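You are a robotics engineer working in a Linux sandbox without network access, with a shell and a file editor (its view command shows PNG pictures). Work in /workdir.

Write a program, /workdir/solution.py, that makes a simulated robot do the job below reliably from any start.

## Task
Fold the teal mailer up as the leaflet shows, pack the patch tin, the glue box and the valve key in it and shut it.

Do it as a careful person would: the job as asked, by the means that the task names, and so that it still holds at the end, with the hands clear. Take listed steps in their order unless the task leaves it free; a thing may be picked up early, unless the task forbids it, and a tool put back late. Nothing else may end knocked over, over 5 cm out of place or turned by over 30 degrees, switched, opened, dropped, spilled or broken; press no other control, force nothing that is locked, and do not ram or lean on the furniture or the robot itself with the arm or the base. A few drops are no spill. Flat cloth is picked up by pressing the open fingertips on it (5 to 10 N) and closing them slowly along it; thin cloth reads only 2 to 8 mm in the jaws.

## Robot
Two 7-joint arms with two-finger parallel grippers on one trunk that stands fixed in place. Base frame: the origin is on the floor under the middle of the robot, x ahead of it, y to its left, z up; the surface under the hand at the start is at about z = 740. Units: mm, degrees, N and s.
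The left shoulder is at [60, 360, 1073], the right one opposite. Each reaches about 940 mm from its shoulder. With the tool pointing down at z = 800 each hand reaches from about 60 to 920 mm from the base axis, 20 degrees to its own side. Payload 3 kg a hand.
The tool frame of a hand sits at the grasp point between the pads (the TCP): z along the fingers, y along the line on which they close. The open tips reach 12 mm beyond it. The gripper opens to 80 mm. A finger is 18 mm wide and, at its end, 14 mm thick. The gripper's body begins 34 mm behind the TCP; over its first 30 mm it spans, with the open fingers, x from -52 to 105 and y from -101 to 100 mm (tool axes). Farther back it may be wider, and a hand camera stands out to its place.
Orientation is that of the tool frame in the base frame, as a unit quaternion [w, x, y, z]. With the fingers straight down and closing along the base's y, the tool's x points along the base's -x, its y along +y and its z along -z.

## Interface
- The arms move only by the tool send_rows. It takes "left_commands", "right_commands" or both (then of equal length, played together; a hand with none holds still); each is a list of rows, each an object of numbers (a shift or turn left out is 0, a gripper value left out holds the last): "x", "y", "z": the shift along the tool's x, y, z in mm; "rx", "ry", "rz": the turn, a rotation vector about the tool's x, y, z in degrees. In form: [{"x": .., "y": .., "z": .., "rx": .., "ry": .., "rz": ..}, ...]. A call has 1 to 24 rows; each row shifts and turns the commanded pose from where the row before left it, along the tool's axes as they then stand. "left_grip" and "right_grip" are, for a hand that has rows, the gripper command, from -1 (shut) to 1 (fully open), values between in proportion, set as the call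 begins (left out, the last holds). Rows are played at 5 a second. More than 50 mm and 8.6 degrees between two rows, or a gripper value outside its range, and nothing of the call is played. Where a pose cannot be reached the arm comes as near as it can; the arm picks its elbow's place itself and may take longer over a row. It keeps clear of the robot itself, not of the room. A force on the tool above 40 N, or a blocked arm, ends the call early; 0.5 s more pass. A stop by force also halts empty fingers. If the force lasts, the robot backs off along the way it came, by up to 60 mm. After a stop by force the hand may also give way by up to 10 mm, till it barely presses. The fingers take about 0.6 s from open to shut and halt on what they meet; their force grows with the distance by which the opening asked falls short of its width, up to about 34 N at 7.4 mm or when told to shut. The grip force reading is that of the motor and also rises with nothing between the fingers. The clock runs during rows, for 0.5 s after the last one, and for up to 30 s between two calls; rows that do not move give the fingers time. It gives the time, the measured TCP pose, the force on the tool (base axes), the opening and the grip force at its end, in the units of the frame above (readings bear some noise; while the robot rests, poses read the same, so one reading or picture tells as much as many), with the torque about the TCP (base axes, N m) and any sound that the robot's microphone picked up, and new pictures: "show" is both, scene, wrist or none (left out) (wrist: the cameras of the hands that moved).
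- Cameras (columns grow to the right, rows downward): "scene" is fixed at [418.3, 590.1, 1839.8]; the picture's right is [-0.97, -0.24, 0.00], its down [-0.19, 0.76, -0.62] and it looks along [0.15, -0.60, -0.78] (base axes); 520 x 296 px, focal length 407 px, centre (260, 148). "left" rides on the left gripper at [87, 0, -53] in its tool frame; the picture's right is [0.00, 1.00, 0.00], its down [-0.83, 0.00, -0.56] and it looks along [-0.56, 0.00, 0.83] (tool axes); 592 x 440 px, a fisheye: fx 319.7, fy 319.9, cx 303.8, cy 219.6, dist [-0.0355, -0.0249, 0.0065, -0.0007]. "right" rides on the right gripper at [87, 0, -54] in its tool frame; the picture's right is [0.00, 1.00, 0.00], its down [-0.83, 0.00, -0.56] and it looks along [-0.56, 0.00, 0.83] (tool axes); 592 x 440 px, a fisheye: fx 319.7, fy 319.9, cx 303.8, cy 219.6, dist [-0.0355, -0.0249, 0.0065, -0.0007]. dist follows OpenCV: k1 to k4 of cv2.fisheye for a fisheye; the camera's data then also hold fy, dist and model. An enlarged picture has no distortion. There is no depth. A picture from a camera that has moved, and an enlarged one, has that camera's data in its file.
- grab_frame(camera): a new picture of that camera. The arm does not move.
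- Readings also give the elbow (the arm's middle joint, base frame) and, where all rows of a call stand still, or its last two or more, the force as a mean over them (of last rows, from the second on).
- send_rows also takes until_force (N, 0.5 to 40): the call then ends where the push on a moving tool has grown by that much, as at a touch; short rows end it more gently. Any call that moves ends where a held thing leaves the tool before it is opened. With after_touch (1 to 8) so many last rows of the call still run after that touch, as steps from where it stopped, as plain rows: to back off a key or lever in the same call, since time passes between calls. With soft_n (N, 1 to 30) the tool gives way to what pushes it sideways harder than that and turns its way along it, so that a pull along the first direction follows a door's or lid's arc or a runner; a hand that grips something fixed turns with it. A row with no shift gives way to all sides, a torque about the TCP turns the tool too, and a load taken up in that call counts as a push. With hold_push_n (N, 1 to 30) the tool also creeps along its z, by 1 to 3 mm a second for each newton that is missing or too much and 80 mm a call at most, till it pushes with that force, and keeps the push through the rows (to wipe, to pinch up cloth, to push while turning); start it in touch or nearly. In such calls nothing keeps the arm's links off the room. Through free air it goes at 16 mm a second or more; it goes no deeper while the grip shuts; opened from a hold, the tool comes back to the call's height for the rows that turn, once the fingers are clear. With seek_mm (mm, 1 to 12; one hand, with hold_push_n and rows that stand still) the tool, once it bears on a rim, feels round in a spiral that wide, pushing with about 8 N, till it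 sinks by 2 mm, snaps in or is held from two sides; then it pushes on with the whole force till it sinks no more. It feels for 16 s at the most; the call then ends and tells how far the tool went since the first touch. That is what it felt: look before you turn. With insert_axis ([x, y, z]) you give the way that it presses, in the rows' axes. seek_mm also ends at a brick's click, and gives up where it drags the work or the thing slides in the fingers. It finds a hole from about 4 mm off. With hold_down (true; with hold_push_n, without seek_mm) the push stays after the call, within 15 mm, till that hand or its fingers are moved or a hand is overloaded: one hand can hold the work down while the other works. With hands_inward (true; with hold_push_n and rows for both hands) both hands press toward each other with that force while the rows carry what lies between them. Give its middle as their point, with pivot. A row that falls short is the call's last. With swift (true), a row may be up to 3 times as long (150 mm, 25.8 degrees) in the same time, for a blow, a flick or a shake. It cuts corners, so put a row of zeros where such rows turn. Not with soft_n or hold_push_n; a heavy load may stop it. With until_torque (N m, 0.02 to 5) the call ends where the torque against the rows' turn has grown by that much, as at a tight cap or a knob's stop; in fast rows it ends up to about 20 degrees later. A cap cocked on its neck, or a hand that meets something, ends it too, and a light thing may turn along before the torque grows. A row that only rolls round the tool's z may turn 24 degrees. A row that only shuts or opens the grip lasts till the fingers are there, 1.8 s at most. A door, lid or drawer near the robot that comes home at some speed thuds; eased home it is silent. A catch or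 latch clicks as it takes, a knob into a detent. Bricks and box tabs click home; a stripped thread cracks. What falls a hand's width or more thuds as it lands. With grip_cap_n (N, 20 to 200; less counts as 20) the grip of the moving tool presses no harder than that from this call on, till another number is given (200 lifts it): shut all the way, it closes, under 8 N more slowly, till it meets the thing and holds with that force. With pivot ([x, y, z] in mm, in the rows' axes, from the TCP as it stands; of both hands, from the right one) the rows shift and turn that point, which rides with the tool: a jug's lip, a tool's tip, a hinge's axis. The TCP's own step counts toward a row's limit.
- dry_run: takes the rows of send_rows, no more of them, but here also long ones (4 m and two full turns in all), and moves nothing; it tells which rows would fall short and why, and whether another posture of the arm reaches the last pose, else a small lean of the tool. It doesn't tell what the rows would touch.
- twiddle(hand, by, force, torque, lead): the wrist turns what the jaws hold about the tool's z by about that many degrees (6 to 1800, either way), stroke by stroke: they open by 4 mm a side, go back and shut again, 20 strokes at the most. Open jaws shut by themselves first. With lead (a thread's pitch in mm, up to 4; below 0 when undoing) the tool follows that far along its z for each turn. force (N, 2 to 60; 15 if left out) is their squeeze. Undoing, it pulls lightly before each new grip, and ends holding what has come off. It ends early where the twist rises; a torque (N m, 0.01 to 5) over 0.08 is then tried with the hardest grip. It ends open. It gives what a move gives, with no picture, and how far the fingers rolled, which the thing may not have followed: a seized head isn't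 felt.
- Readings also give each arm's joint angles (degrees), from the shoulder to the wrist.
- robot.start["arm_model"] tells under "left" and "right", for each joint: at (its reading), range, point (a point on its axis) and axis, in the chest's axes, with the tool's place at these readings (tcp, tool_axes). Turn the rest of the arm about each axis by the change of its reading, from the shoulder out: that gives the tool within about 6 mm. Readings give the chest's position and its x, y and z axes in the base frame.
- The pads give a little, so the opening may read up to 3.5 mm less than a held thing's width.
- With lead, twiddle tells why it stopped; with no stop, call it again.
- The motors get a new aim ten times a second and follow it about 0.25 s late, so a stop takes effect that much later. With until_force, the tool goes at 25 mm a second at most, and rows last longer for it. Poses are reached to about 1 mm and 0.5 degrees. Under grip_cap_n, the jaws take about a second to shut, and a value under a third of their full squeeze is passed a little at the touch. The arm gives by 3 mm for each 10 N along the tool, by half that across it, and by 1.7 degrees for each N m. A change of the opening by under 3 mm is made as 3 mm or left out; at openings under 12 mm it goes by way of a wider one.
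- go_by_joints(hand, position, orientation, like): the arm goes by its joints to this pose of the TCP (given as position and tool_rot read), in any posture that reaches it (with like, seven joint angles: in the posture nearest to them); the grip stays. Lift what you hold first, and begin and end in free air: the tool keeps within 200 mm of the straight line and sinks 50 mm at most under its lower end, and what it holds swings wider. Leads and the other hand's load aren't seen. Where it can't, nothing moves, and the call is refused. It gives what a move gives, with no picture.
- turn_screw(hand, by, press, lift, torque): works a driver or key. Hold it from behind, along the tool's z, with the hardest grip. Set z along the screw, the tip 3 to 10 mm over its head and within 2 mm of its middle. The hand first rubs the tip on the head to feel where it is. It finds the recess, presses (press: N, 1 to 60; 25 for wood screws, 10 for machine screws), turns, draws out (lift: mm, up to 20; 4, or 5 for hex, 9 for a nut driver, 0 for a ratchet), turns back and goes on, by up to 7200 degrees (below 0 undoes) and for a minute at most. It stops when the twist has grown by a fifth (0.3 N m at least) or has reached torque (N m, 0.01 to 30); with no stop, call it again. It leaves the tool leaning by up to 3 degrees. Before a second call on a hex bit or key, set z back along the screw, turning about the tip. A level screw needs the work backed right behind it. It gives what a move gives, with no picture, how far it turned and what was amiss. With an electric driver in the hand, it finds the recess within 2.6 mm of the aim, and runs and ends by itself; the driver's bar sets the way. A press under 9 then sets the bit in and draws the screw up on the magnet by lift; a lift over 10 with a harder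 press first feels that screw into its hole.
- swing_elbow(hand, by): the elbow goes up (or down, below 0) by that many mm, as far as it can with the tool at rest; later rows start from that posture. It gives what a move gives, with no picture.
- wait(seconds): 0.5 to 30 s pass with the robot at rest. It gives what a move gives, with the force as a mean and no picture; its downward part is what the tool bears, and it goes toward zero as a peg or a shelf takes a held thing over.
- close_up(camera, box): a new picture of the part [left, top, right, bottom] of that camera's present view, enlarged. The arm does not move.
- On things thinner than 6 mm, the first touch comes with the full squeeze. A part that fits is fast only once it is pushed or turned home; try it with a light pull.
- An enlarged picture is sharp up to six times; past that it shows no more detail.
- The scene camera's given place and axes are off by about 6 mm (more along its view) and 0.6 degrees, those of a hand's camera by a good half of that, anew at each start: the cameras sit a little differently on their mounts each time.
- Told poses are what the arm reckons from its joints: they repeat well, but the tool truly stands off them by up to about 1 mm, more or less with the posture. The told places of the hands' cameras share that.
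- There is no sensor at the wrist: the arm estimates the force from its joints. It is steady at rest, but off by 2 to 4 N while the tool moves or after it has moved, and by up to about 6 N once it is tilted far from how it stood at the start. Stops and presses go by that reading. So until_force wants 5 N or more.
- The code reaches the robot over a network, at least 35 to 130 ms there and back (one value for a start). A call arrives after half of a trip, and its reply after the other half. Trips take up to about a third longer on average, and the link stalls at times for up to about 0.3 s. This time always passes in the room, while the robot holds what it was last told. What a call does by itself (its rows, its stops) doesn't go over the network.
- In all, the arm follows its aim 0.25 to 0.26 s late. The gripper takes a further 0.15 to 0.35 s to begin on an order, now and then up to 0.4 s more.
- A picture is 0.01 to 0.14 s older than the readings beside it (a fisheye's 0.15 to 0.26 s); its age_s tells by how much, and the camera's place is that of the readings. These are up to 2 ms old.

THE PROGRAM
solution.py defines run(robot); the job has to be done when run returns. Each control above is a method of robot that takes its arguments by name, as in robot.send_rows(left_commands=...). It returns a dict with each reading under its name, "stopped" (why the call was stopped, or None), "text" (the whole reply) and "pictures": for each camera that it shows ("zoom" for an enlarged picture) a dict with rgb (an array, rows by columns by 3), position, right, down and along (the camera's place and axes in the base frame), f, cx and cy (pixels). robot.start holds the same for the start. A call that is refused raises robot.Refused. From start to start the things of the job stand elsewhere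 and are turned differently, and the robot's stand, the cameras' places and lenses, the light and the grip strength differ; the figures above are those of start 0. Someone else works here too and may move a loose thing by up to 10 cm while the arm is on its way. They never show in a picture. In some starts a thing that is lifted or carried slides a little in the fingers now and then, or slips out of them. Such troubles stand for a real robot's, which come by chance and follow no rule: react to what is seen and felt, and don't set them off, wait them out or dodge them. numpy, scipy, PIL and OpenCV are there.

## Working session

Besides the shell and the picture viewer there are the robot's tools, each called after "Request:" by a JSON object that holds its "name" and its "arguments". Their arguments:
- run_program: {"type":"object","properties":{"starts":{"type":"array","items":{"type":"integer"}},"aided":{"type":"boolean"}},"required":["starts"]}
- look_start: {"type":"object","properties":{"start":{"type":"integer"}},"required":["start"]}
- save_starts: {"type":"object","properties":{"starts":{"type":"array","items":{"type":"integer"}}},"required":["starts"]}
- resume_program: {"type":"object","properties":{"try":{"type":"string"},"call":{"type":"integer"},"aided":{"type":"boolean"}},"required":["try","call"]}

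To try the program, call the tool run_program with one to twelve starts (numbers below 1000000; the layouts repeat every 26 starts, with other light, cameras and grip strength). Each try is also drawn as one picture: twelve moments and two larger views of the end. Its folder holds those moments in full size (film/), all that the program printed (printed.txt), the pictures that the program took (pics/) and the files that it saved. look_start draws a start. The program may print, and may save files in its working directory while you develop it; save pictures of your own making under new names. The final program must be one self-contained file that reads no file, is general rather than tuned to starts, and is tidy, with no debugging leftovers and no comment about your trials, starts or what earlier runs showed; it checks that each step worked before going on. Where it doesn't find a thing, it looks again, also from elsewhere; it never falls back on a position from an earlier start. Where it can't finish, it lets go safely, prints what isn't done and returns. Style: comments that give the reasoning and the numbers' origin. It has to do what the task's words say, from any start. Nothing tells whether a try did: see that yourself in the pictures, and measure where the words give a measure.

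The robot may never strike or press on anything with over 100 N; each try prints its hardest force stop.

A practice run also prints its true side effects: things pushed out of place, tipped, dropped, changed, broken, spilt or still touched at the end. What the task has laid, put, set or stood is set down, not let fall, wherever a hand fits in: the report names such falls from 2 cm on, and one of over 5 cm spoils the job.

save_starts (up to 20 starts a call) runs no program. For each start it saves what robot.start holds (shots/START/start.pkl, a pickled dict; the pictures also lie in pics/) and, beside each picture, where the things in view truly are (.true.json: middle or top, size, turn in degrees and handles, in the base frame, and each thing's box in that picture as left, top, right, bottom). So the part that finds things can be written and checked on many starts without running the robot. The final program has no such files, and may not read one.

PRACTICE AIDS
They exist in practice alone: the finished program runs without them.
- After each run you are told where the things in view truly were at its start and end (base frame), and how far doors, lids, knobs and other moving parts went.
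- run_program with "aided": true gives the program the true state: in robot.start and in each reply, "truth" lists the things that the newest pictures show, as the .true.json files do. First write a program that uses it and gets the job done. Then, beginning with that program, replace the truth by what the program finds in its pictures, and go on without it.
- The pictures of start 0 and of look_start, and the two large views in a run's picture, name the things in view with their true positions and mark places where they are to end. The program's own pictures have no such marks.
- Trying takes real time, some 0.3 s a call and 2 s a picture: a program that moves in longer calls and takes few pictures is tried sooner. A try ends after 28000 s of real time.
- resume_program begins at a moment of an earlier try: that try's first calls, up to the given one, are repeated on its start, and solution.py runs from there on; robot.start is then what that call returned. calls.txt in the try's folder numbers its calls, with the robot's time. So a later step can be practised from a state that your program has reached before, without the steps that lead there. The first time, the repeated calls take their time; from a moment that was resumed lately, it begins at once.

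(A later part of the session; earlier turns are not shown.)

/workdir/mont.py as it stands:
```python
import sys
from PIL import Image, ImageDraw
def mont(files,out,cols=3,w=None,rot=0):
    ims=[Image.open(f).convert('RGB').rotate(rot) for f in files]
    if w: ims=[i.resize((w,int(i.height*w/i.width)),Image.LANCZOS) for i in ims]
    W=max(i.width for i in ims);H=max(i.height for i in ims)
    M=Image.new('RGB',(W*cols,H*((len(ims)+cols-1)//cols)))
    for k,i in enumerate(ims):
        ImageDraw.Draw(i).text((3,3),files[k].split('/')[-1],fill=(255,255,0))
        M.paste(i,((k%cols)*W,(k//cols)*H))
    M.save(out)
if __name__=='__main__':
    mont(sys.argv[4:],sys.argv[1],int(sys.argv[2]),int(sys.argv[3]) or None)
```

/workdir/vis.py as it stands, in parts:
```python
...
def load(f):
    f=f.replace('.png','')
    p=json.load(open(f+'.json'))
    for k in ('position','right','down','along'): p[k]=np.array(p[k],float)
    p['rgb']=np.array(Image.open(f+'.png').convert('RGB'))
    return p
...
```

```bash
cd /workdir; ls; cat dev.py; cat vis.py; cat mk.sh; ls runs | tail -5
```

```text
common.py
dev.py
e1.py
e2.py
e3.py
last.sh
mk.sh
mont.py
pics
runs
shots
solution.py
start0
t1.py
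t2.py
tab.py
vis.py
import numpy as np, json
from scipy.spatial.transform import Rotation as Rot
np.set_printoptions(precision=1,suppress=True,linewidth=200)
def q2R(q): return Rot.from_quat([q[1],q[2],q[3],q[0]]).as_matrix()
def R2q(R):
    x,y,z,w=Rot.from_matrix(R).as_quat(); return [w,x,y,z]
def Rx(a): return Rot.from_euler('x',a,degrees=True).as_matrix()
def Ry(a): return Rot.from_euler('y',a,degrees=True).as_matrix()
def Rz(a): return Rot.from_euler('z',a,degrees=True).as_matrix()
D=np.diag([-1.,1,-1])
V=lambda *a: np.array(a,float)
sind=lambda a: np.sin(np.radians(a))
cosd=lambda a: np.cos(np.radians(a))
HANDS=('left','right')
SHORT={'front wall':'F','back wall':'B','left front ear':'lfe','right front ear':'rfe','left back ear':'lbe','right back ear':'rbe','left outer wall':'lo','left wall top':'lt','left inner wall':'li','right outer wall':'ro','right wall top':'rt','right inner wall':'ri','lid':'lid','left lid wing':'lw','right lid wing':'rw','tuck flap':'tuck'}
class SystemExit_(Exception): pass
class Dev:
    strict=True
    def joints(s): return {h:s.st[h+'_joint angles'] for h in HANDS}
    def __init__(s,robot):
        s.r=robot; s.st=robot.start; s.cmd={}; s.n=0
        s.o=V(0,0,0); s.Rb=np.eye(3)
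        for h in HANDS: s.sync(h)
    def frame(s,x,y,yaw,z=740.):
        s.o=V(x,y,z); s.Rb=Rz(yaw)
    def sync(s,h):
        s.cmd[h]=(V(*s.st[h+'_position']),q2R(s.st[h+'_tool_rot']))
    def pose(s,h):
        p,R=s.cmd[h]; return s.Rb.T@(p-s.o),s.Rb.T@R
    def meas(s,h):
        return s.Rb.T@(V(*s.st[h+'_position'])-s.o),s.Rb.T@q2R(s.st[h+'_tool_rot'])
    def force(s,h): return s.Rb.T@V(*s.st.get(h+'_mean force',s.st[h+'_ft_force']))
    def go(s,left=None,right=None,step=40,turn=8,lg=None,rg=None,still=0,**kw):
        """left/right: (p,R) or list of them, box frame; lists of both hands are played in step."""
        W={h:([w] if isinstance(w,tuple) else list(w)) for h,w in (('left',left),('right',right)) if w is not None}
        G={'left':lg,'right':rg}
        for h in HANDS:
            if G[h] is not None and h not in W: W[h]=[s.pose(h)]
        m=max(len(w) for w in W.values())
        for h in W: W[h]=[(s.o+s.Rb@np.asarray(p,float),s.Rb@R) for p,R in W[h]]; W[h]+=[W[h][-1]]*(m-len(W[h]))
        cur=dict(s.cmd); P={h:[] for h in W}
        for i in range(m):
            n=1
            for h in W:
                n=max(n,int(np.ceil(np.linalg.norm(W[h][i][0]-cur[h][0])/step-1e-6)),int(np.ceil(np.degrees(Rot.from_matrix(cur[h][1].T@W[h][i][1]).magnitude())/turn-1e-6)))
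            for h in W:
                p0,R0=cur[h];p1,R1=W[h][i];rv=Rot.from_matrix(R0.T@R1).as_rotvec()
                P[h]+=[(p0+(p1-p0)*k/n,R0@Rot.from_rotvec(rv*k/n).as_matrix()) for k in range(1,n+1)]
                cur[h]=W[h][i]
        for h in W: P[h]+=[P[h][-1]]*still
        N=len(P[h]); show=kw.pop('show',None)
        for a in range(0,N,24):
            args=dict(kw)
            for h in W:
                rows=[]
                for p,R in P[h][a:a+24]:
                    p0,R0=s.cmd[h]; d=R0.T@(p-p0); r=np.degrees(Rot.from_matrix(R0.T@R).as_rotvec())
                    rows.append(dict(zip(('x','y','z','rx','ry','rz'),[round(float(t),4) for t in (*d,*r)])))
                    s.cmd[h]=(p,R)
                args[h+'_commands']=rows
                if G[h] is not None: args[h+'_grip']=float(np.clip(G[h]/40-1,-1,1))
            if show and a+24>=N: args['show']=show
            s.st=s.r.send_rows(**args); s.n+=1
            odd=s.odd()
            if odd: print('  !',s.n,odd)
            if s.st['stopped'] or 'out of reach' in s.st['text'] or 'hold_push_n' in kw or 'soft_n' in kw:
                for h in W: s.sync(h)
                if 'out of reach' in s.st['text'] and s.strict: s.log('short'); print(s.joints()); raise SystemExit_()
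                if s.st['stopped'] or 'out of reach' in s.st['text']: return False
        return True
    def odd(s):
        return ' | '.join(l for l in s.st['text'].split('\n') if not l.startswith(('time_s','left_','right_','chest','left joints allow','right joints allow','truth')))[:400]
    def wait(s,t):
        s.st=s.r.wait(seconds=t); s.n+=1
    def log(s,tag,hands=HANDS):
        o=f'[{s.n} {s.st["time_s"]:.0f}s] {tag}:'
        for h in hands:
            o+=f' {h[0].upper()} p{s.meas(h)[0]} e{s.meas(h)[0]-s.pose(h)[0]} F{s.force(h)} w{s.st[h+"_grip_width"]}'
        print(o)
    def truth(s,tag='',cam='scene',only=None):
        T={}
        for c in cam.split(','):
            r=s.r.grab_frame(camera=c); s.n+=1
            T.update({t['name']:t for t in r.get('truth',[])})
        m=T.get('teal mailer')
        print(f'   T[{s.n}] {tag}',(m['centre'],m['yaw'],m['tilt']) if m else None,' '.join(f'{k}={T["teal mailer "+n]["now"]:.1f}' for n,k in SHORT.items() if 'teal mailer '+n in T and (k in only.split() if only else abs(T['teal mailer '+n]['now'])>.5)))
        return T
def at(pt,R,off):
    """pose that puts the tool-frame point off at pt"""
    return (np.asarray(pt,float)-R@np.asarray(off,float),R)
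import numpy as np, json, cv2
from PIL import Image
def load(f):
    f=f.replace('.png','')
    p=json.load(open(f+'.json'))
    for k in ('position','right','down','along'): p[k]=np.array(p[k],float)
    p['rgb']=np.array(Image.open(f+'.png').convert('RGB'))
    return p
def project(pic,P):
    d=np.asarray(P,float)-pic['position']
    x,y,z=d@pic['right'],d@pic['down'],d@pic['along']
    if pic.get('model')=='fisheye':
        r=np.maximum(np.hypot(x,y),1e-9);th=np.arctan2(r,z);k=pic['dist']
        td=th*(1+k[0]*th**2+k[1]*th**4+k[2]*th**6+k[3]*th**8)
        return np.stack([pic['cx']+pic['f']*td*x/r,pic['cy']+pic['fy']*td*y/r],-1)
    z=np.maximum(z,1e-6)
    return np.stack([pic['cx']+pic['f']*x/z,pic['cy']+pic.get('fy',pic['f'])*y/z],-1)
def ortho(pic,c,yaw,ur,vr,z,s):
    u=np.arange(ur[0],ur[1],1/s);v=np.arange(vr[0],vr[1],1/s)
    U,V=np.meshgrid(u,v,indexing='ij')
    a=np.radians(yaw)
    P=np.stack([c[0]+U*np.cos(a)-V*np.sin(a),c[1]+U*np.sin(a)+V*np.cos(a),U*0+z],-1)
    m=project(pic,P).astype(np.float32)
    return cv2.remap(pic['rgb'],m[...,0],m[...,1],cv2.INTER_CUBIC)
#!/bin/bash
cat dev.py "$@" > solution.py
015_start7
016_start7
017_start7
018_start7
019_start16
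```

View /workdir/start0/pics/000_scene.png

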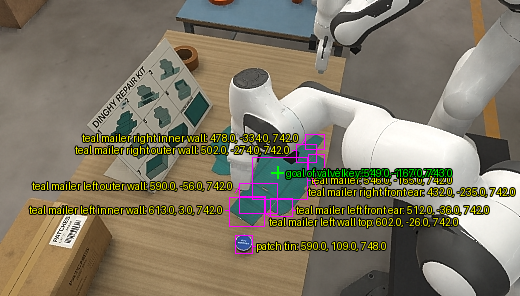

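```bash
cd /workdir; ls pics; cat e1.py; cat e2.py | head -40; cat common.py | head -30; python3 -c "
import pickle
s=pickle.load(open('shots/7/start.pkl','rb'))
print(s.keys()); print(s['arm_model'])"; cat shots/7/pics/000_scene.true.json | head -c 3000
```

```text
all_scene.png
m.png
m2.png
o.png
def run(robot):
    d=Dev(robot); d.frame(579.7,-29.1,-1.3)
    RL=Rx(-10)@Ry(8)@Rz(-180)@D
    d.go(left=(V(30,150,200),D),right=(V(-120,-150,200),D),lg=0,rg=0)
    d.go(left=(V(60,150,200),Rz(-90)@D),right=(V(-130,-150,60),D))
    d.go(left=(V(30,-20,60),RL),right=(V(-130,-30,60),D))
    d.go(left=(V(30,-20,22),RL))
    d.go(left=(V(30,-20,9),RL),step=2,still=2); d.log('hold')
    off=V(-8.8,0,12.2); v=-30
    d.go(right=at((-113,v,5),D,off))
    d.go(right=at((-113,v,0),D,off),step=2)
    d.go(right=at((-100,v,0),D,off),step=2,still=2); d.log('r push')
    d.go(right=at((-100,v,4),D,off),step=1,still=2); d.log('up'); d.truth('','right','F')
    d.go(right=at((-100,v,2),D,off),step=1)
    d.go(right=at((-112,v,2),D,off),step=2); d.truth('left','right','F')
    d.go(right=at((-112,v,0),D,off),step=2)
    d.go(right=at((-98,v,0),D,off),step=2,still=2); d.log('r push')
    def P(a,ex,t): return at((-51.5+ex-57*cosd(a),v,57*sind(a)),Ry(-t)@D,off)
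    for a,ex,t in ((5,11,5),(10,11,15),(15,11,25),(20,12,30),(27,12,30),(35,12,30),(45,13,30)):
        d.go(right=P(a,ex,t),still=2,step=2,turn=3); d.log(a,['right']); d.truth('','right','F')
def run(robot):
    d=Dev(robot); d.strict=False
    d.go(left=(V(450,300,1050),D))
    def probe(tag,R,pt,off):
        d.go(right=at((pt[0],pt[1],750),R,off))
        d.go(right=at((pt[0],pt[1],744),R,off),step=3)
        d.go(right=at((pt[0],pt[1],736),R,off),step=1,until_force=5)
        d.go(right=(d.pose('right')[0]-V(0,0,.8),R),still=2)
        p,Rm=d.meas('right'); n=Rm.T@V(0,0,-1)
        print('P',tag,' '.join('%.4f'%x for x in n),'%.2f'%(p[2]-740),d.force('right')[2],d.st['right_grip_width'])
        d.go(right=at((pt[0],pt[1],760),R,off))
    d.odd=lambda:''
    d.go(right=(V(480,-200,900),Rz(90)@D))
    for t in (0,2,5,10,15,20,28,36):
        probe('out',Ry(-t)@Rz(90)@D,(430,-200) if t else (455,-250),V(0,50,12) if t else V(0,0,12))
    for t in (0,3,6,10,20,30):
        probe('in',Ry(-t)@Rz(90)@D,(425,-200),V(0,-41,12))
    for t in (5,10,20,30,42):
        probe('side',Rx(-t)@Ry(-2)@Rz(90)@D if t<20 else Rx(-t)@Ry(-2)@Rz(90)@D,(430,-230),V(-8,50,12))
import numpy as np, json
from scipy.spatial.transform import Rotation as Rot
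from PIL import Image
def q2R(q): return Rot.from_quat([q[1],q[2],q[3],q[0]]).as_matrix()
def R2q(R):
    x,y,z,w=Rot.from_matrix(R).as_quat(); return [w,x,y,z]
def E(s,*a): return Rot.from_euler(s,a if len(a)>1 else a[0],degrees=True).as_matrix()
def move(robot,st,h,p,R,**kw):
    p=np.array(p,float)
    p0=np.array(st[h+'_position']);R0=q2R(st[h+'_tool_rot'])
    rv=Rot.from_matrix(R0.T@R).as_rotvec()
    n=int(max(1,np.ceil(np.linalg.norm(p-p0)/40),np.ceil(np.degrees(np.linalg.norm(rv))/8)))
    rows=[];Rc=R0
    for i in range(n):
        d=Rc.T@(p-p0)/n; r=np.degrees(rv)/n
        rows.append(dict(x=d[0],y=d[1],z=d[2],rx=r[0],ry=r[1],rz=r[2]))
        Rc=Rc@Rot.from_rotvec(rv/n).as_matrix()
    return robot.send_rows(**{h+'_commands':rows},**kw)
D=np.diag([-1.,1,-1])
dict_keys(['stopped', 'text', 'time_s', 'left_position', 'left_tool_rot', 'left_ft_force', 'left_ft_torque', 'left_grip_width', 'left_grasp_force', 'left_joint angles', 'left_elbow', 'right_position', 'right_tool_rot', 'right_ft_force', 'right_ft_torque', 'right_grip_width', 'right_grasp_force', 'right_joint angles', 'right_elbow', 'chest position', 'chest axes', 'pictures', 'arm_model'])
{'left': {'at': [25.41, -2.17, 4.52, 123.54, 0.19, 58.63, 29.84], 'range': [[-164.0, 164.0], [-99.0, 99.0], [-164.0, 164.0], [6.0, 174.0], [-164.0, 164.0], [-33.0, 179.0], [-209.0, 119.0]], 'point': [[60.0, 360.0, 0.0], [60.0, 360.0, 0.0], [49.2, 365.1, 315.8], [120.6, 324.0, 318.9], [442.2, 139.3, 189.4], [442.2, 139.3, 189.4], [518.5, 95.6, 82.4]], 'axis': [[0.0, 0.0, -1.0], [0.4291, 0.9032, 0.0], [0.0343, -0.0163, -0.9993], [0.4989, 0.8667, 0.003], [-0.7407, 0.4246, 0.5206], [0.4974, 0.8675, 0.0001], [-0.0001, -0.0001, 1.0]], 'slides': [False, False, False, False, False, False, False], 'tcp': [518.5, 95.6, -17.6], 'tool_axes':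 [[-1.0, -0.0003, -0.0001], [-0.0003, 1.0, 0.0001], [0.0001, 0.0001, -1.0]]}, 'right': {'at': [0.88, -12.73, -0.3, 133.5, -0.09, 59.22, 0.63], 'range': [[-164.0, 164.0], [-99.0, 99.0], [-164.0, 164.0], [6.0, 174.0], [-164.0, 164.0], [-33.0, 179.0], [-209.0, 119.0]], 'point': [[60.0, -360.0, 0.0], [60.0, -360.0, 0.0], [-9.6, -361.1, 308.2], [70.8, -360.3, 326.4], [443.0, -356.3, 200.9], [443.0, -356.3, 200.9], [531.0, -355.4, 93.9]], 'axis': [[0.0, 0.0, 1.0], [-0.0154, 0.9999, 0.0], [-0.2204, -0.0034, 0.9754], [-0.0103, 0.9999, 0.0012], [0.8592, 0.0094, -0.5116], [-0.011, 0.9999, -0.0001], [0.0003, -0.0001, -1.0]], 'slides': [False, False, False, False, False, False, False], 'tcp': [531.0, -355.4, -6.1], 'tool_axes': [[-1.0, 0.0, -0.0003], [0.0, 1.0, -0.0001], [0.0003, -0.0001, -1.0]]}}
{"time_s": 0.0, "things": [{"name": "teal mailer", "centre": [580.0, -29.0, 742.0], "size": [176.0, 103.0, 3.0], "yaw": -91.0, "tilt": 0, "foot_top_z": [740.0, 743.0], "box": [236, 140, 311, 204]}, {"name": "patch tin", "centre": [483.0, 162.0, 748.0], "size": [50.0, 50.0, 16.0], "yaw": 170.0, "tilt": 0, "foot_top_z": [740.0, 756.0], "box": [254, 235, 279, 260]}, {"name": "teal mailer inside", "top": [584.0, -29.0, 743.0], "size": [132.0, 76.0], "yaw": -91.0}, {"name": "glue box", "centre": [481.0, -317.0, 748.0], "size": [90.0, 24.0, 16.0], "yaw": 36.0, "tilt": 0, "foot_top_z": [740.0, 756.0], "box": [343, 110, 378, 121]}, {"name": "valve key", "centre": [596.0, -383.0, 748.0], "size": [84.0, 28.0, 16.0], "yaw": -120.0, "tilt": 0, "foot_top_z": [740.0, 756.0], "box": [337, 82, 345, 89]}, {"name": "teal mailer left front ear", "centre": [503.0, 80.0, 742.0], "handles": [[507.0, 97.0, 742.0]], "moves": "turns", "axis": [1.0, -0.02, 0.0], "pivot": [500.0, 58.0, 742.0], "now": 0.0, "shut_open":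 [90.0, 0.0], "box": [264, 204, 295, 228]}, {"name": "teal mailer left outer wall", "centre": [582.0, 88.0, 742.0], "moves": "turns", "axis": [1.0, -0.02, 0.0], "pivot": [582.0, 59.0, 742.0], "now": 0.0, "shut_open": [90.0, 0.0], "box": [219, 184, 273, 224]}, {"name": "teal mailer left wall top", "centre": [583.0, 121.0, 742.0], "moves": "turns", "axis": [1.0, -0.02, 0.0], "pivot": [583.0, 117.0, 742.0], "now": -0.0, "shut_open": [90.0, 0.0], "box": [219, 202, 257, 225]}, {"name": "teal mailer left inner wall", "centre": [584.0, 152.0, 742.0], "handles": [[584.0, 173.0, 742.0]], "moves": "turns", "axis": [1.0, -0.02, 0.0], "pivot": [583.0, 124.0, 742.0], "now": -0.0, "shut_open": [90.0, 0.0], "box": [204, 204, 255, 244]}, {"name": "teal mailer front wall", "centre": [500.0, -27.0, 742.0], "moves": "turns", "axis": [0.02, 1.0, 0.0], "pivot": [528.0, -28.0, 742.0], "now": -0.0, "shut_open": [90.0, 0.0], "box": [274, 157, 332, 216]}, {"name": "teal mailer left back ear", "centre": [661.0, 77.0, 741.0], "handles": [[658.0, 94.0, 741.0]], "moves": "turns", "axis": [1.0, -0.02, 0.0], "pivot": [663.0, 54.0, 741.0], "now": 0.0, "shut_open": [90.0, 0.0], "box": [210, 174, 235, 196]}, {"name": "teal mailer right inner wall", "centre": [576.0, -210.0, 742.0], "handles": [[576.0, -231.0, 742.0]], "moves": "turns", "axis": [-1.0, 0.02, 0.0], "pivot": [577.0, -182.0, 742.0], "now": -0.0, "shut_open": [90.0, 0.0], "box": [290, 115, 331, 140]}, {"name": "teal mailer back wall", "centre": [661.0, -31.0, 741.0], "moves": "turns", "axis": [-0.02, -1.0, 0.0], "pivot": [631.0, -30.0, 742.0], "now": -0.0, "shut_open": [90.0, 0.0], "box": [216, 132, 275, 184]}, {"name": "teal mailer right wall top", "centre": [577.0, -179.0, 742.0], "moves": "turns", "axis": [-1.0, 0.02, 0.0], "pivot": [577.0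, -175.0, 742.0], "now": -0.0, "shut_open": [90.0, 0.0], "box": [289, 126, 322, 142]}, {"name": "teal mailer left lid wing", "centre": [742.0, 66.0, 741.0], "handles": [[752.0, 85.0, 741.0]], "m
```

```bash
cd /workdir; ls runs/*/pics | head -80; ls -la pics
```

```text
runs/003_start7/pics:
000_left.json
000_left.png
000_right.json
000_right.png
000_scene.json
000_scene.png
002_right.json
002_right.png
002_scene.json
002_scene.png
003_zoom.json
003_zoom.png
004_right.json
004_right.png
004_scene.json
004_scene.png
005_zoom.json
005_zoom.png
006_zoom.json
006_zoom.png

runs/004_start7/pics:
000_left.json
000_left.png
000_right.json
000_right.png
000_scene.json
000_scene.png
002_right.json
002_right.png
004_zoom.json
004_zoom.png
005_zoom.json
005_zoom.png
006_zoom.json
006_zoom.png
007_zoom.json
007_zoom.png
008_zoom.json
008_zoom.png
009_zoom.json
009_zoom.png
010_zoom.json
010_zoom.png
011_zoom.json
011_zoom.png
012_zoom.json
012_zoom.png
013_right.json
013_right.png
014_zoom.json
014_zoom.png
015_right.json
015_right.png
017_zoom.json
017_zoom.png
018_right.json
018_right.png
019_zoom.json
019_zoom.png

runs/005_start7/pics:
000_left.json
000_left.png
000_right.json
000_right.png
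000_scene.json
000_scene.png
006_left.json
006_left.png
008_zoom.json
008_zoom.png
010_zoom.json
010_zoom.png
011_zoom.json
011_zoom.png
015_zoom.json
015_zoom.png

total 14044
drwxr-xr-x 2 agent agent    4096 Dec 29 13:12 .
drwxr-xr-x 6 agent agent    4096 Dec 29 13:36 ..
-rw-r--r-- 1 agent agent 6195780 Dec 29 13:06 all_scene.png
-rw-r--r-- 1 agent agent 3125360 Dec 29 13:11 m.png
-rw-r--r-- 1 agent agent 1214287 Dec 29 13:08 m2.png
-rw-r--r-- 1 agent agent 3829357 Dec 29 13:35 o.png
```

View /workdir/pics/o.png

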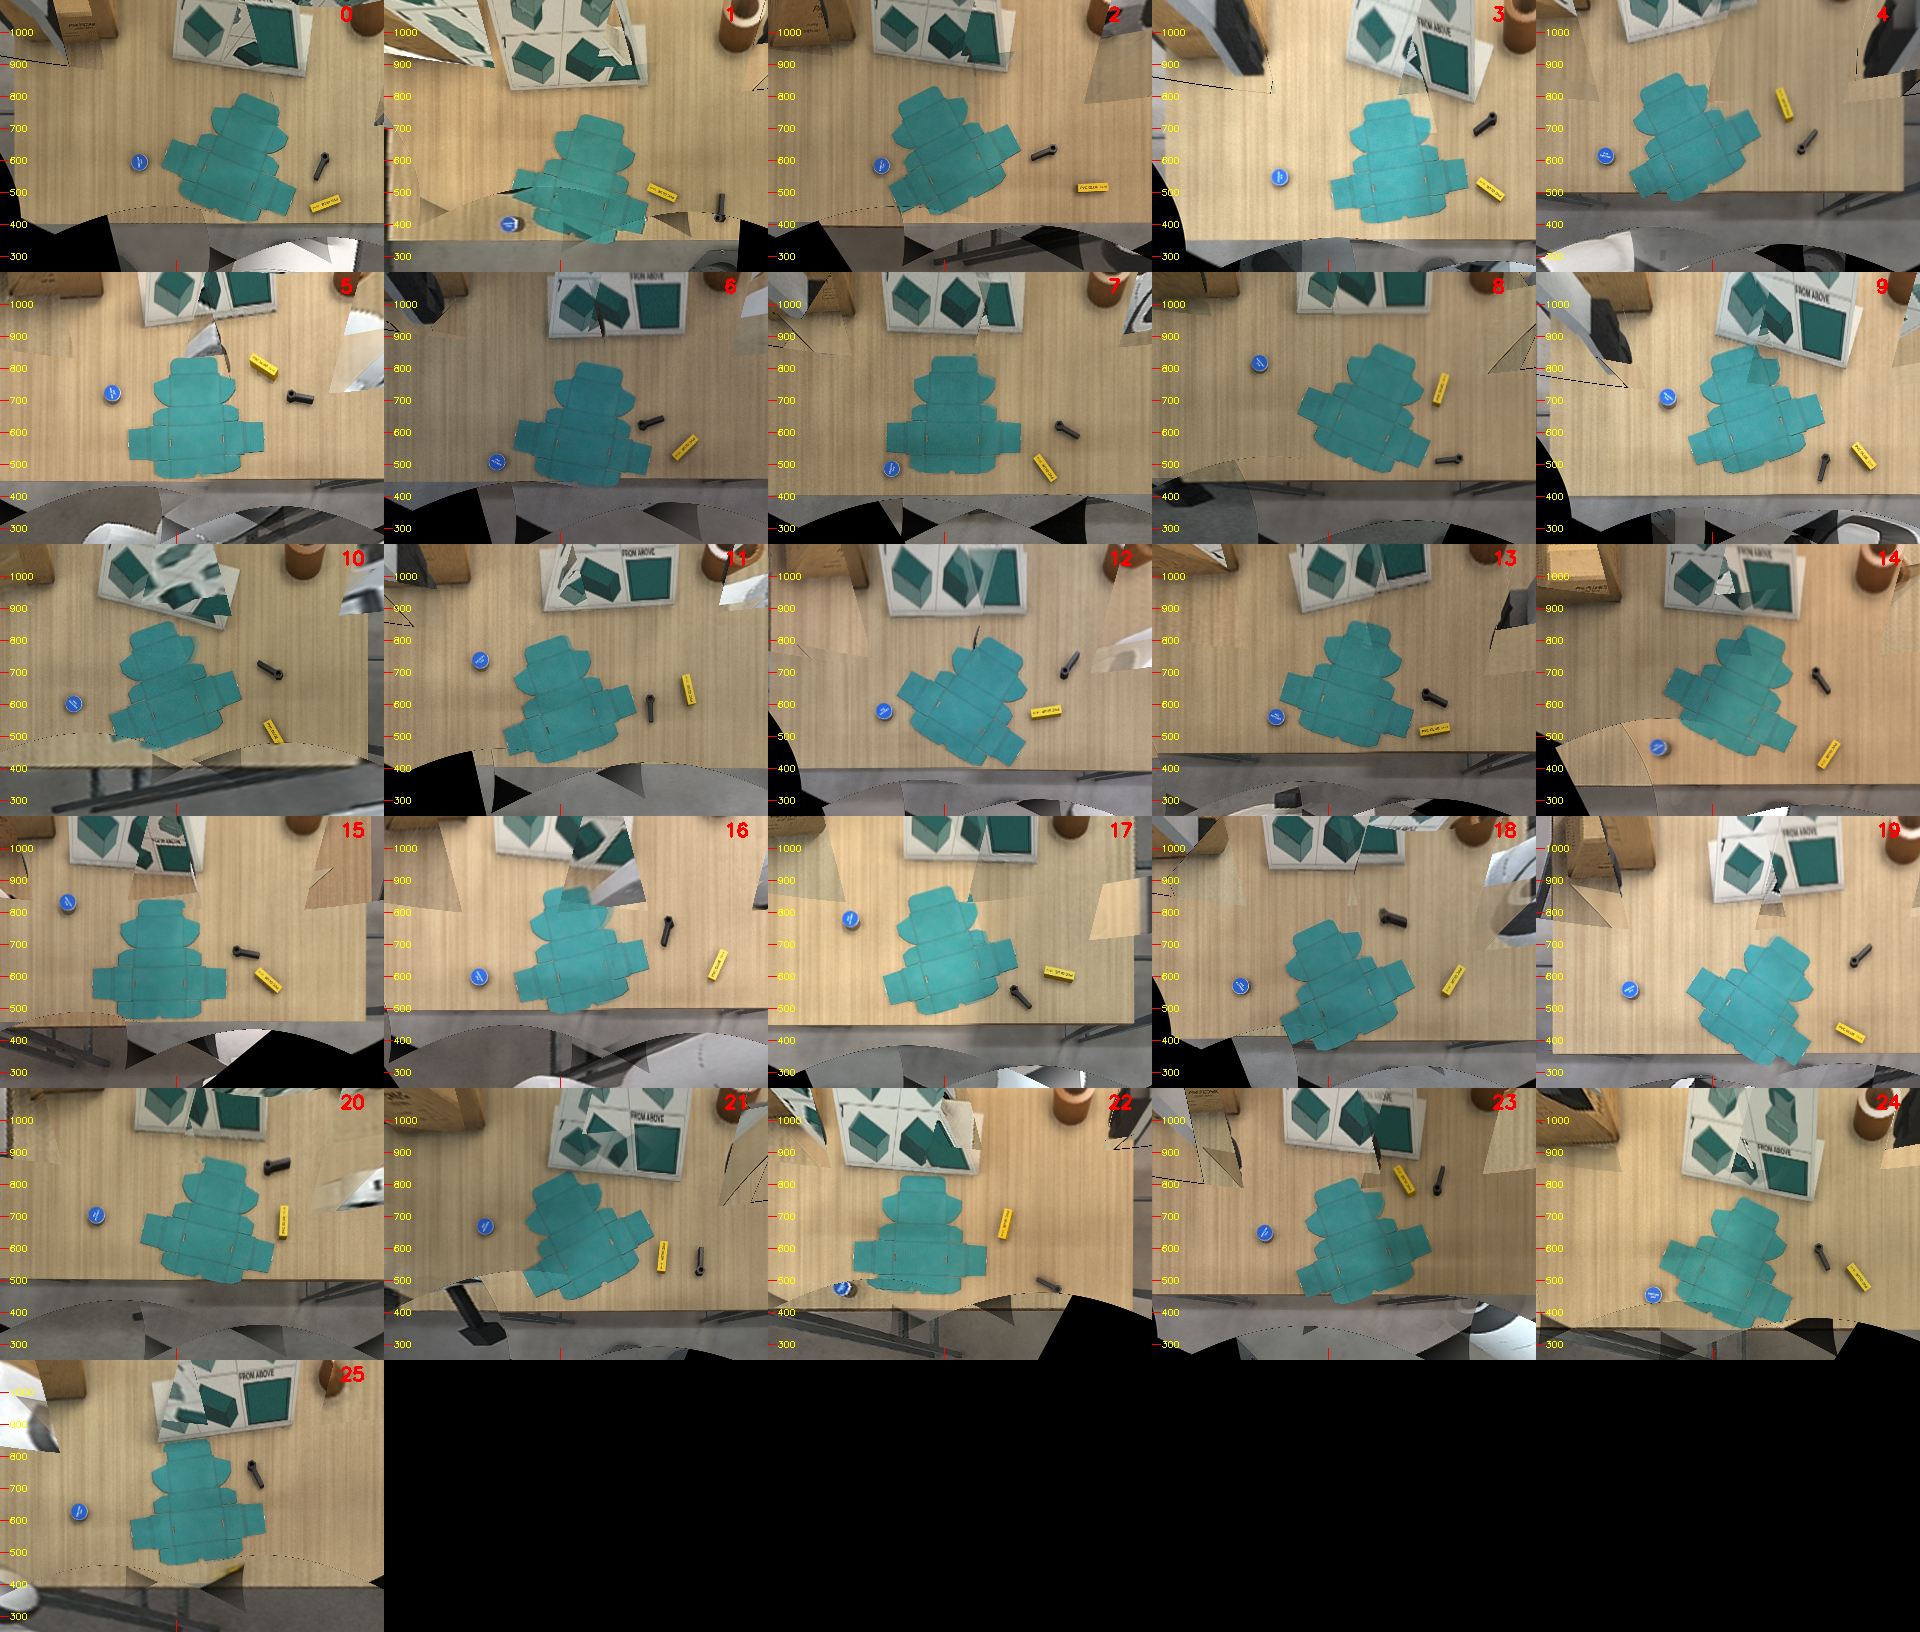

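```bash
cd /workdir; python3 mont.py pics/m.png 4 400 runs/004_start7/pics/0{04,05,06,07,08,09,10,11}_zoom.png
```

```text
(no output)
```

View /workdir/pics/m.png

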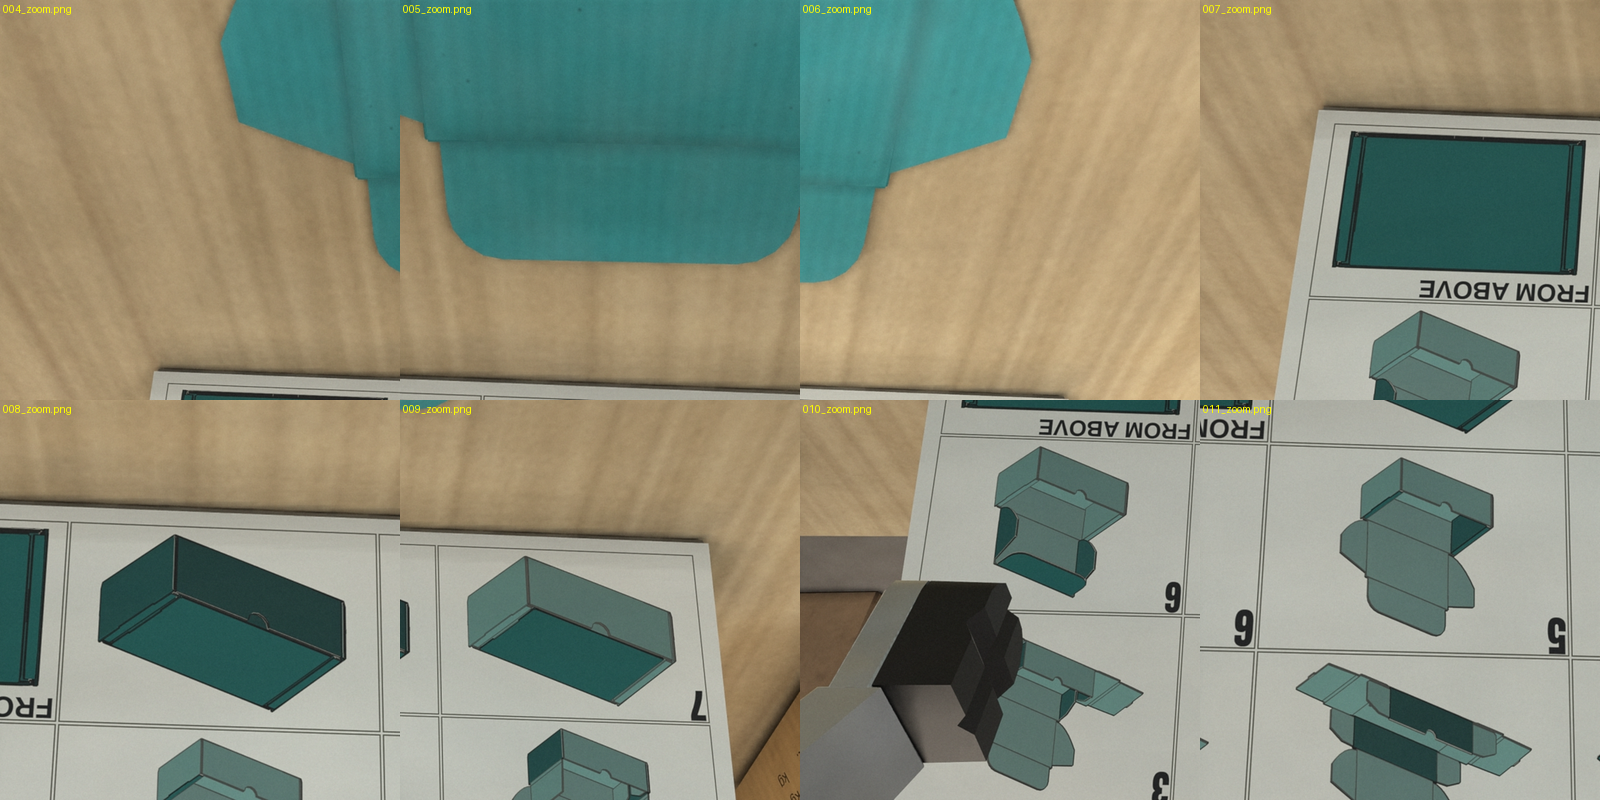

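```bash
cd /workdir; python3 -c "
import pickle,numpy as np
for i in range(26):
    s=pickle.load(open(f'shots/{i}/start.pkl','rb'))
    print(i,s['chest position'],s['chest axes'][0],s['left_position'],s['right_position'],s['arm_model']['left']['point'][0])
" | head -26; cat runs/019_start16/stops.json | head -c 1500; echo; cat e3.py; head -c 1500 runs/019_start16/printed.txt; ls runs/019_start16 runs/019_start16/film
```

```text
0 [-0.0, 0.0, 1073.0] [1.0, 0.0, 0.0] [579.3, 33.6, 1037.7] [475.3, -474.9, 974.4] [60.0, 360.0, 0.0]
1 [-0.2, -0.1, 1073.0] [1.0, -0.0002, 0.0] [634.6, 44.4, 993.4] [555.7, -410.0, 998.2] [60.0, 360.0, 0.0]
2 [-0.3, -0.0, 1073.1] [1.0, -0.0002, 0.0] [583.4, 141.8, 1076.8] [515.8, -280.0, 1001.5] [60.0, 360.0, 0.0]
3 [0.1, 0.0, 1072.9] [1.0, 0.0, 0.0] [483.7, -33.3, 1058.1] [406.7, -515.2, 1019.0] [60.0, 360.0, 0.0]
4 [-0.1, 0.2, 1073.1] [1.0, 0.0, 0.0] [510.8, 182.2, 1010.0] [461.2, -229.9, 1054.4] [60.0, 360.0, 0.0]
5 [0.0, -0.0, 1073.2] [1.0, -0.0002, 0.0] [553.2, 140.3, 1016.9] [485.0, -330.7, 978.9] [60.0, 360.0, 0.0]
6 [-0.0, -0.0, 1073.0] [1.0, 0.0, 0.0] [570.6, 103.1, 1053.1] [504.2, -344.4, 1063.8] [60.0, 360.0, 0.0]
7 [-0.2, 0.1, 1073.0] [1.0, 0.0, 0.0] [518.7, 95.5, 1055.3] [531.0, -355.4, 1066.7] [60.0, 360.0, 0.0]
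8 [0.1, 0.0, 1072.9] [1.0, -0.0002, 0.0] [648.7, 173.5, 1051.7] [450.3, -264.7, 1063.9] [60.0, 360.0, 0.0]
9 [-0.0, 0.1, 1073.2] [1.0, 0.0, 0.0] [483.0, 49.1, 991.2] [476.6, -387.8, 1006.6] [60.0, 360.0, 0.0]
10 [0.0, -0.1, 1073.0] [1.0, -0.0002, 0.0] [629.6, 275.3, 1018.4] [600.4, -345.3, 1014.7] [60.0, 360.0, 0.0]
11 [-0.1, 0.1, 1073.1] [1.0, -0.0002, 0.0] [578.3, 185.2, 991.6] [546.1, -296.4, 1077.3] [60.0, 360.0, 0.0]
12 [-0.1, 0.1, 1073.2] [1.0, -0.0002, 0.0] [480.3, 65.3, 981.8] [421.7, -296.6, 1013.0] [60.0, 360.0, 0.0]
13 [-0.1, 0.1, 1073.0] [1.0, -0.0002, 0.0] [480.3, 69.5, 1028.8] [423.8, -328.0, 1005.8] [60.0, 360.0, 0.0]
14 [0.1, -0.0, 1073.0] [1.0, -0.0002, 0.0] [674.8, 152.4, 1006.4] [412.6, -323.1, 1073.1] [60.0, 360.0, 0.0]
15 [-0.0, 0.1, 1073.1] [1.0, -0.0002, 0.0] [603.8, 296.5, 974.8] [552.4, -246.3, 996.7] [60.0, 360.0, 0.0]
16 [-0.1, 0.1, 1073.0] [1.0, -0.0002, 0.0] [564.2, 154.4, 978.5] [541.7, -440.8, 1002.4] [60.0, 360.0, 0.0]
17 [0.0, -0.0, 1073.0] [1.0, -0.0002, 0.0] [509.6, 112.6, 1058.2] [440.8, -291.4, 1011.6] [60.0, 360.0, 0.0]
18 [0.0, 0.0, 1073.2] [1.0, -0.0002, 0.0] [566.3, 93.4, 994.8] [436.2, -285.3, 982.3] [60.0, 360.0, 0.0]
19 [-0.2, 0.0, 1073.1] [1.0, 0.0, 0.0] [405.8, 59.0, 1071.5] [452.6, -429.0, 1064.7] [60.0, 360.0, 0.0]
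20 [-0.0, -0.1, 1073.0] [1.0, -0.0002, 0.0] [559.5, 172.5, 1037.4] [476.4, -273.2, 973.6] [60.0, 360.0, 0.0]
21 [0.2, -0.2, 1073.1] [1.0, -0.0002, 0.0] [653.5, 107.5, 1042.0] [416.5, -309.9, 1051.4] [60.0, 360.0, 0.0]
22 [0.1, -0.1, 1072.9] [1.0, -0.0002, 0.0] [621.4, 204.0, 972.7] [585.9, -310.9, 1055.3] [60.0, 360.0, 0.0]
23 [0.1, -0.0, 1073.0] [1.0, -0.0002, 0.0] [479.0, 77.7, 1043.9] [573.1, -326.6, 999.1] [60.0, 360.0, 0.0]
24 [0.2, 0.2, 1073.0] [1.0, 0.0, 0.0] [554.4, 105.8, 1021.8] [507.6, -331.4, 1072.8] [60.0, 360.0, 0.0]
25 [0.1, -0.0, 1072.9] [1.0, -0.0002, 0.0] [573.9, 211.4, 976.9] [611.7, -276.3, 1023.7] [60.0, 360.0, 0.0]
[{"left_position": [553.6, 40.1, 912.3], "left_tool_rot": [0.073, -0.417, 0.864, -0.274], "left_ft_force": [-1.5, 0.7, 1.0], "left_ft_torque": [0.08, -0.14, 0.19], "left_grip_width": 80.1, "left_grasp_force": 0.0, "left_joint angles": [24.9, 16.6, 14.7, 130.8, 68.1, 2.2, 22.0], "left_elbow": [201.9, 271.0, 1352.9], "right_position": [445.6, 6.4, 941.0], "right_tool_rot": [0.252, -0.304, 0.868, 0.302], "right_ft_force": [-0.1, 1.4, -3.7], "right_ft_torque": [0.19, -0.11, -0.05], "right_grip_width": 80.1, "right_grasp_force": 0.0, "right_joint angles": [141.8, -39.9, -95.4, 149.5, 37.4, -20.1, -49.2], "right_elbow": [275.2, -424.9, 1310.1], "right joints allow a turn about the tool's z of": [10.0, -80.0]}, {"left_position": [483.0, 97.1, 925.7], "left_tool_rot": [0.37, 0.926, 0.036, -0.061], "left_ft_force": [-1.8, 8.4, -0.7], "left_ft_torque": [-0.23, -0.15, 0.4], "left_grip_width": 78.8, "left_grasp_force": 0.2, "left_joint angles": [116.5, -46.6, -98.7, 145.7, -5.6, 20.5, -158.5], "left_elbow": [239.1, 537.0, 1281.0], "right_position": [491.1, 46.4, 899.9], "right_tool_rot": [0.154, -0.422, 0.866, 0.22], "right_ft_force": [1.5, -5.6, -1.3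], "right_ft_torque": [0.5, 0.26, 0.05], "right_grip_width": 80.1, "right_grasp_force": 0.0, "right_joint angles": [67.1, 19.2, -23.9, 126.8, 72.7, 26.1, -70.6], "right_elbow": [159.0, -212.0, 1346.9], "right joints allow a turn about the tool's z of": [190.0, -140.0]}, {"left_position": [534.7, 175.1, 925.0], "left_tool_rot": [0.131, -0.209
def run(robot):
    d=Dev(robot); d.strict=False; odd=d.odd; d.odd=lambda:''
    rng=np.random.default_rng(1); out=[]
    r=robot.dry_run(right_commands=[dict(y=100)]*6); print({k:v for k,v in r.items() if k!='text'}, r['text'])
    for i in range(70):
        tl,tr=rng.uniform(0,45,2)
        RL=Rx(-tl)@Ry(rng.uniform(-25,15))@Rz(rng.uniform(-190,60))@D
        RR=Rx(tr)@Ry(rng.uniform(-25,15))@Rz(rng.uniform(-60,190))@D
        pl=V(rng.uniform(450,560),rng.uniform(0,60),rng.uniform(880,930)); pr=pl+V(rng.uniform(-110,110),0,rng.uniform(-50,50))
        try:
            d.go(left=(V(500,250,930),d.pose('left')[1]),right=(V(500,-250,930),d.pose('right')[1]))
            d.go(left=(V(500,250,930),Rz(-65)@D),right=(V(500,-250,930),Rz(65)@D))
            if not d.go(left=(V(500,250,930),RL),right=(V(pr[0],-280,pr[2]),RR)): continue
            if not d.go(left=(pl,RL),right=(V(pr[0],-280,pr[2]),RR)): continue
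            if d.go(right=(V(pr[0],150,pr[2]),RR),step=20): continue
            p=d.pose('right')[0]
            if d.go(right=(p+V(0,30,0),RR),step=2): continue
            if 'other arm' not in d.st['text']: continue
            out.append({k:v for k,v in d.st.items() if k.startswith(('left','right'))})
        except robot.Refused as e: print(e)
    json.dump(out,open('stops.json','w')); print(len(out))
{'stopped': None, 'right hand would fall short': 'row 6 (row 6: the arm would meet the other arm; short by 98.0 mm and 0.0 degrees; no clear posture reaches the last pose from here)', 'pictures': {}} right hand would fall short: row 6 (row 6: the arm would meet the other arm; short by 98.0 mm and 0.0 degrees; no clear posture reaches the last pose from here)
4
runs/019_start16:
calls.txt
film
film.png
pics
printed.txt
solution.py
stops.json

runs/019_start16/film:
00_0s.png
01_42s.png
02_81s.png
03_127s.png
04_191s.png
05_274s.png
06_385s.png
07_538s.png
08_742s.png
09_873s.png
10_1026s.png
11_1201s.png
```

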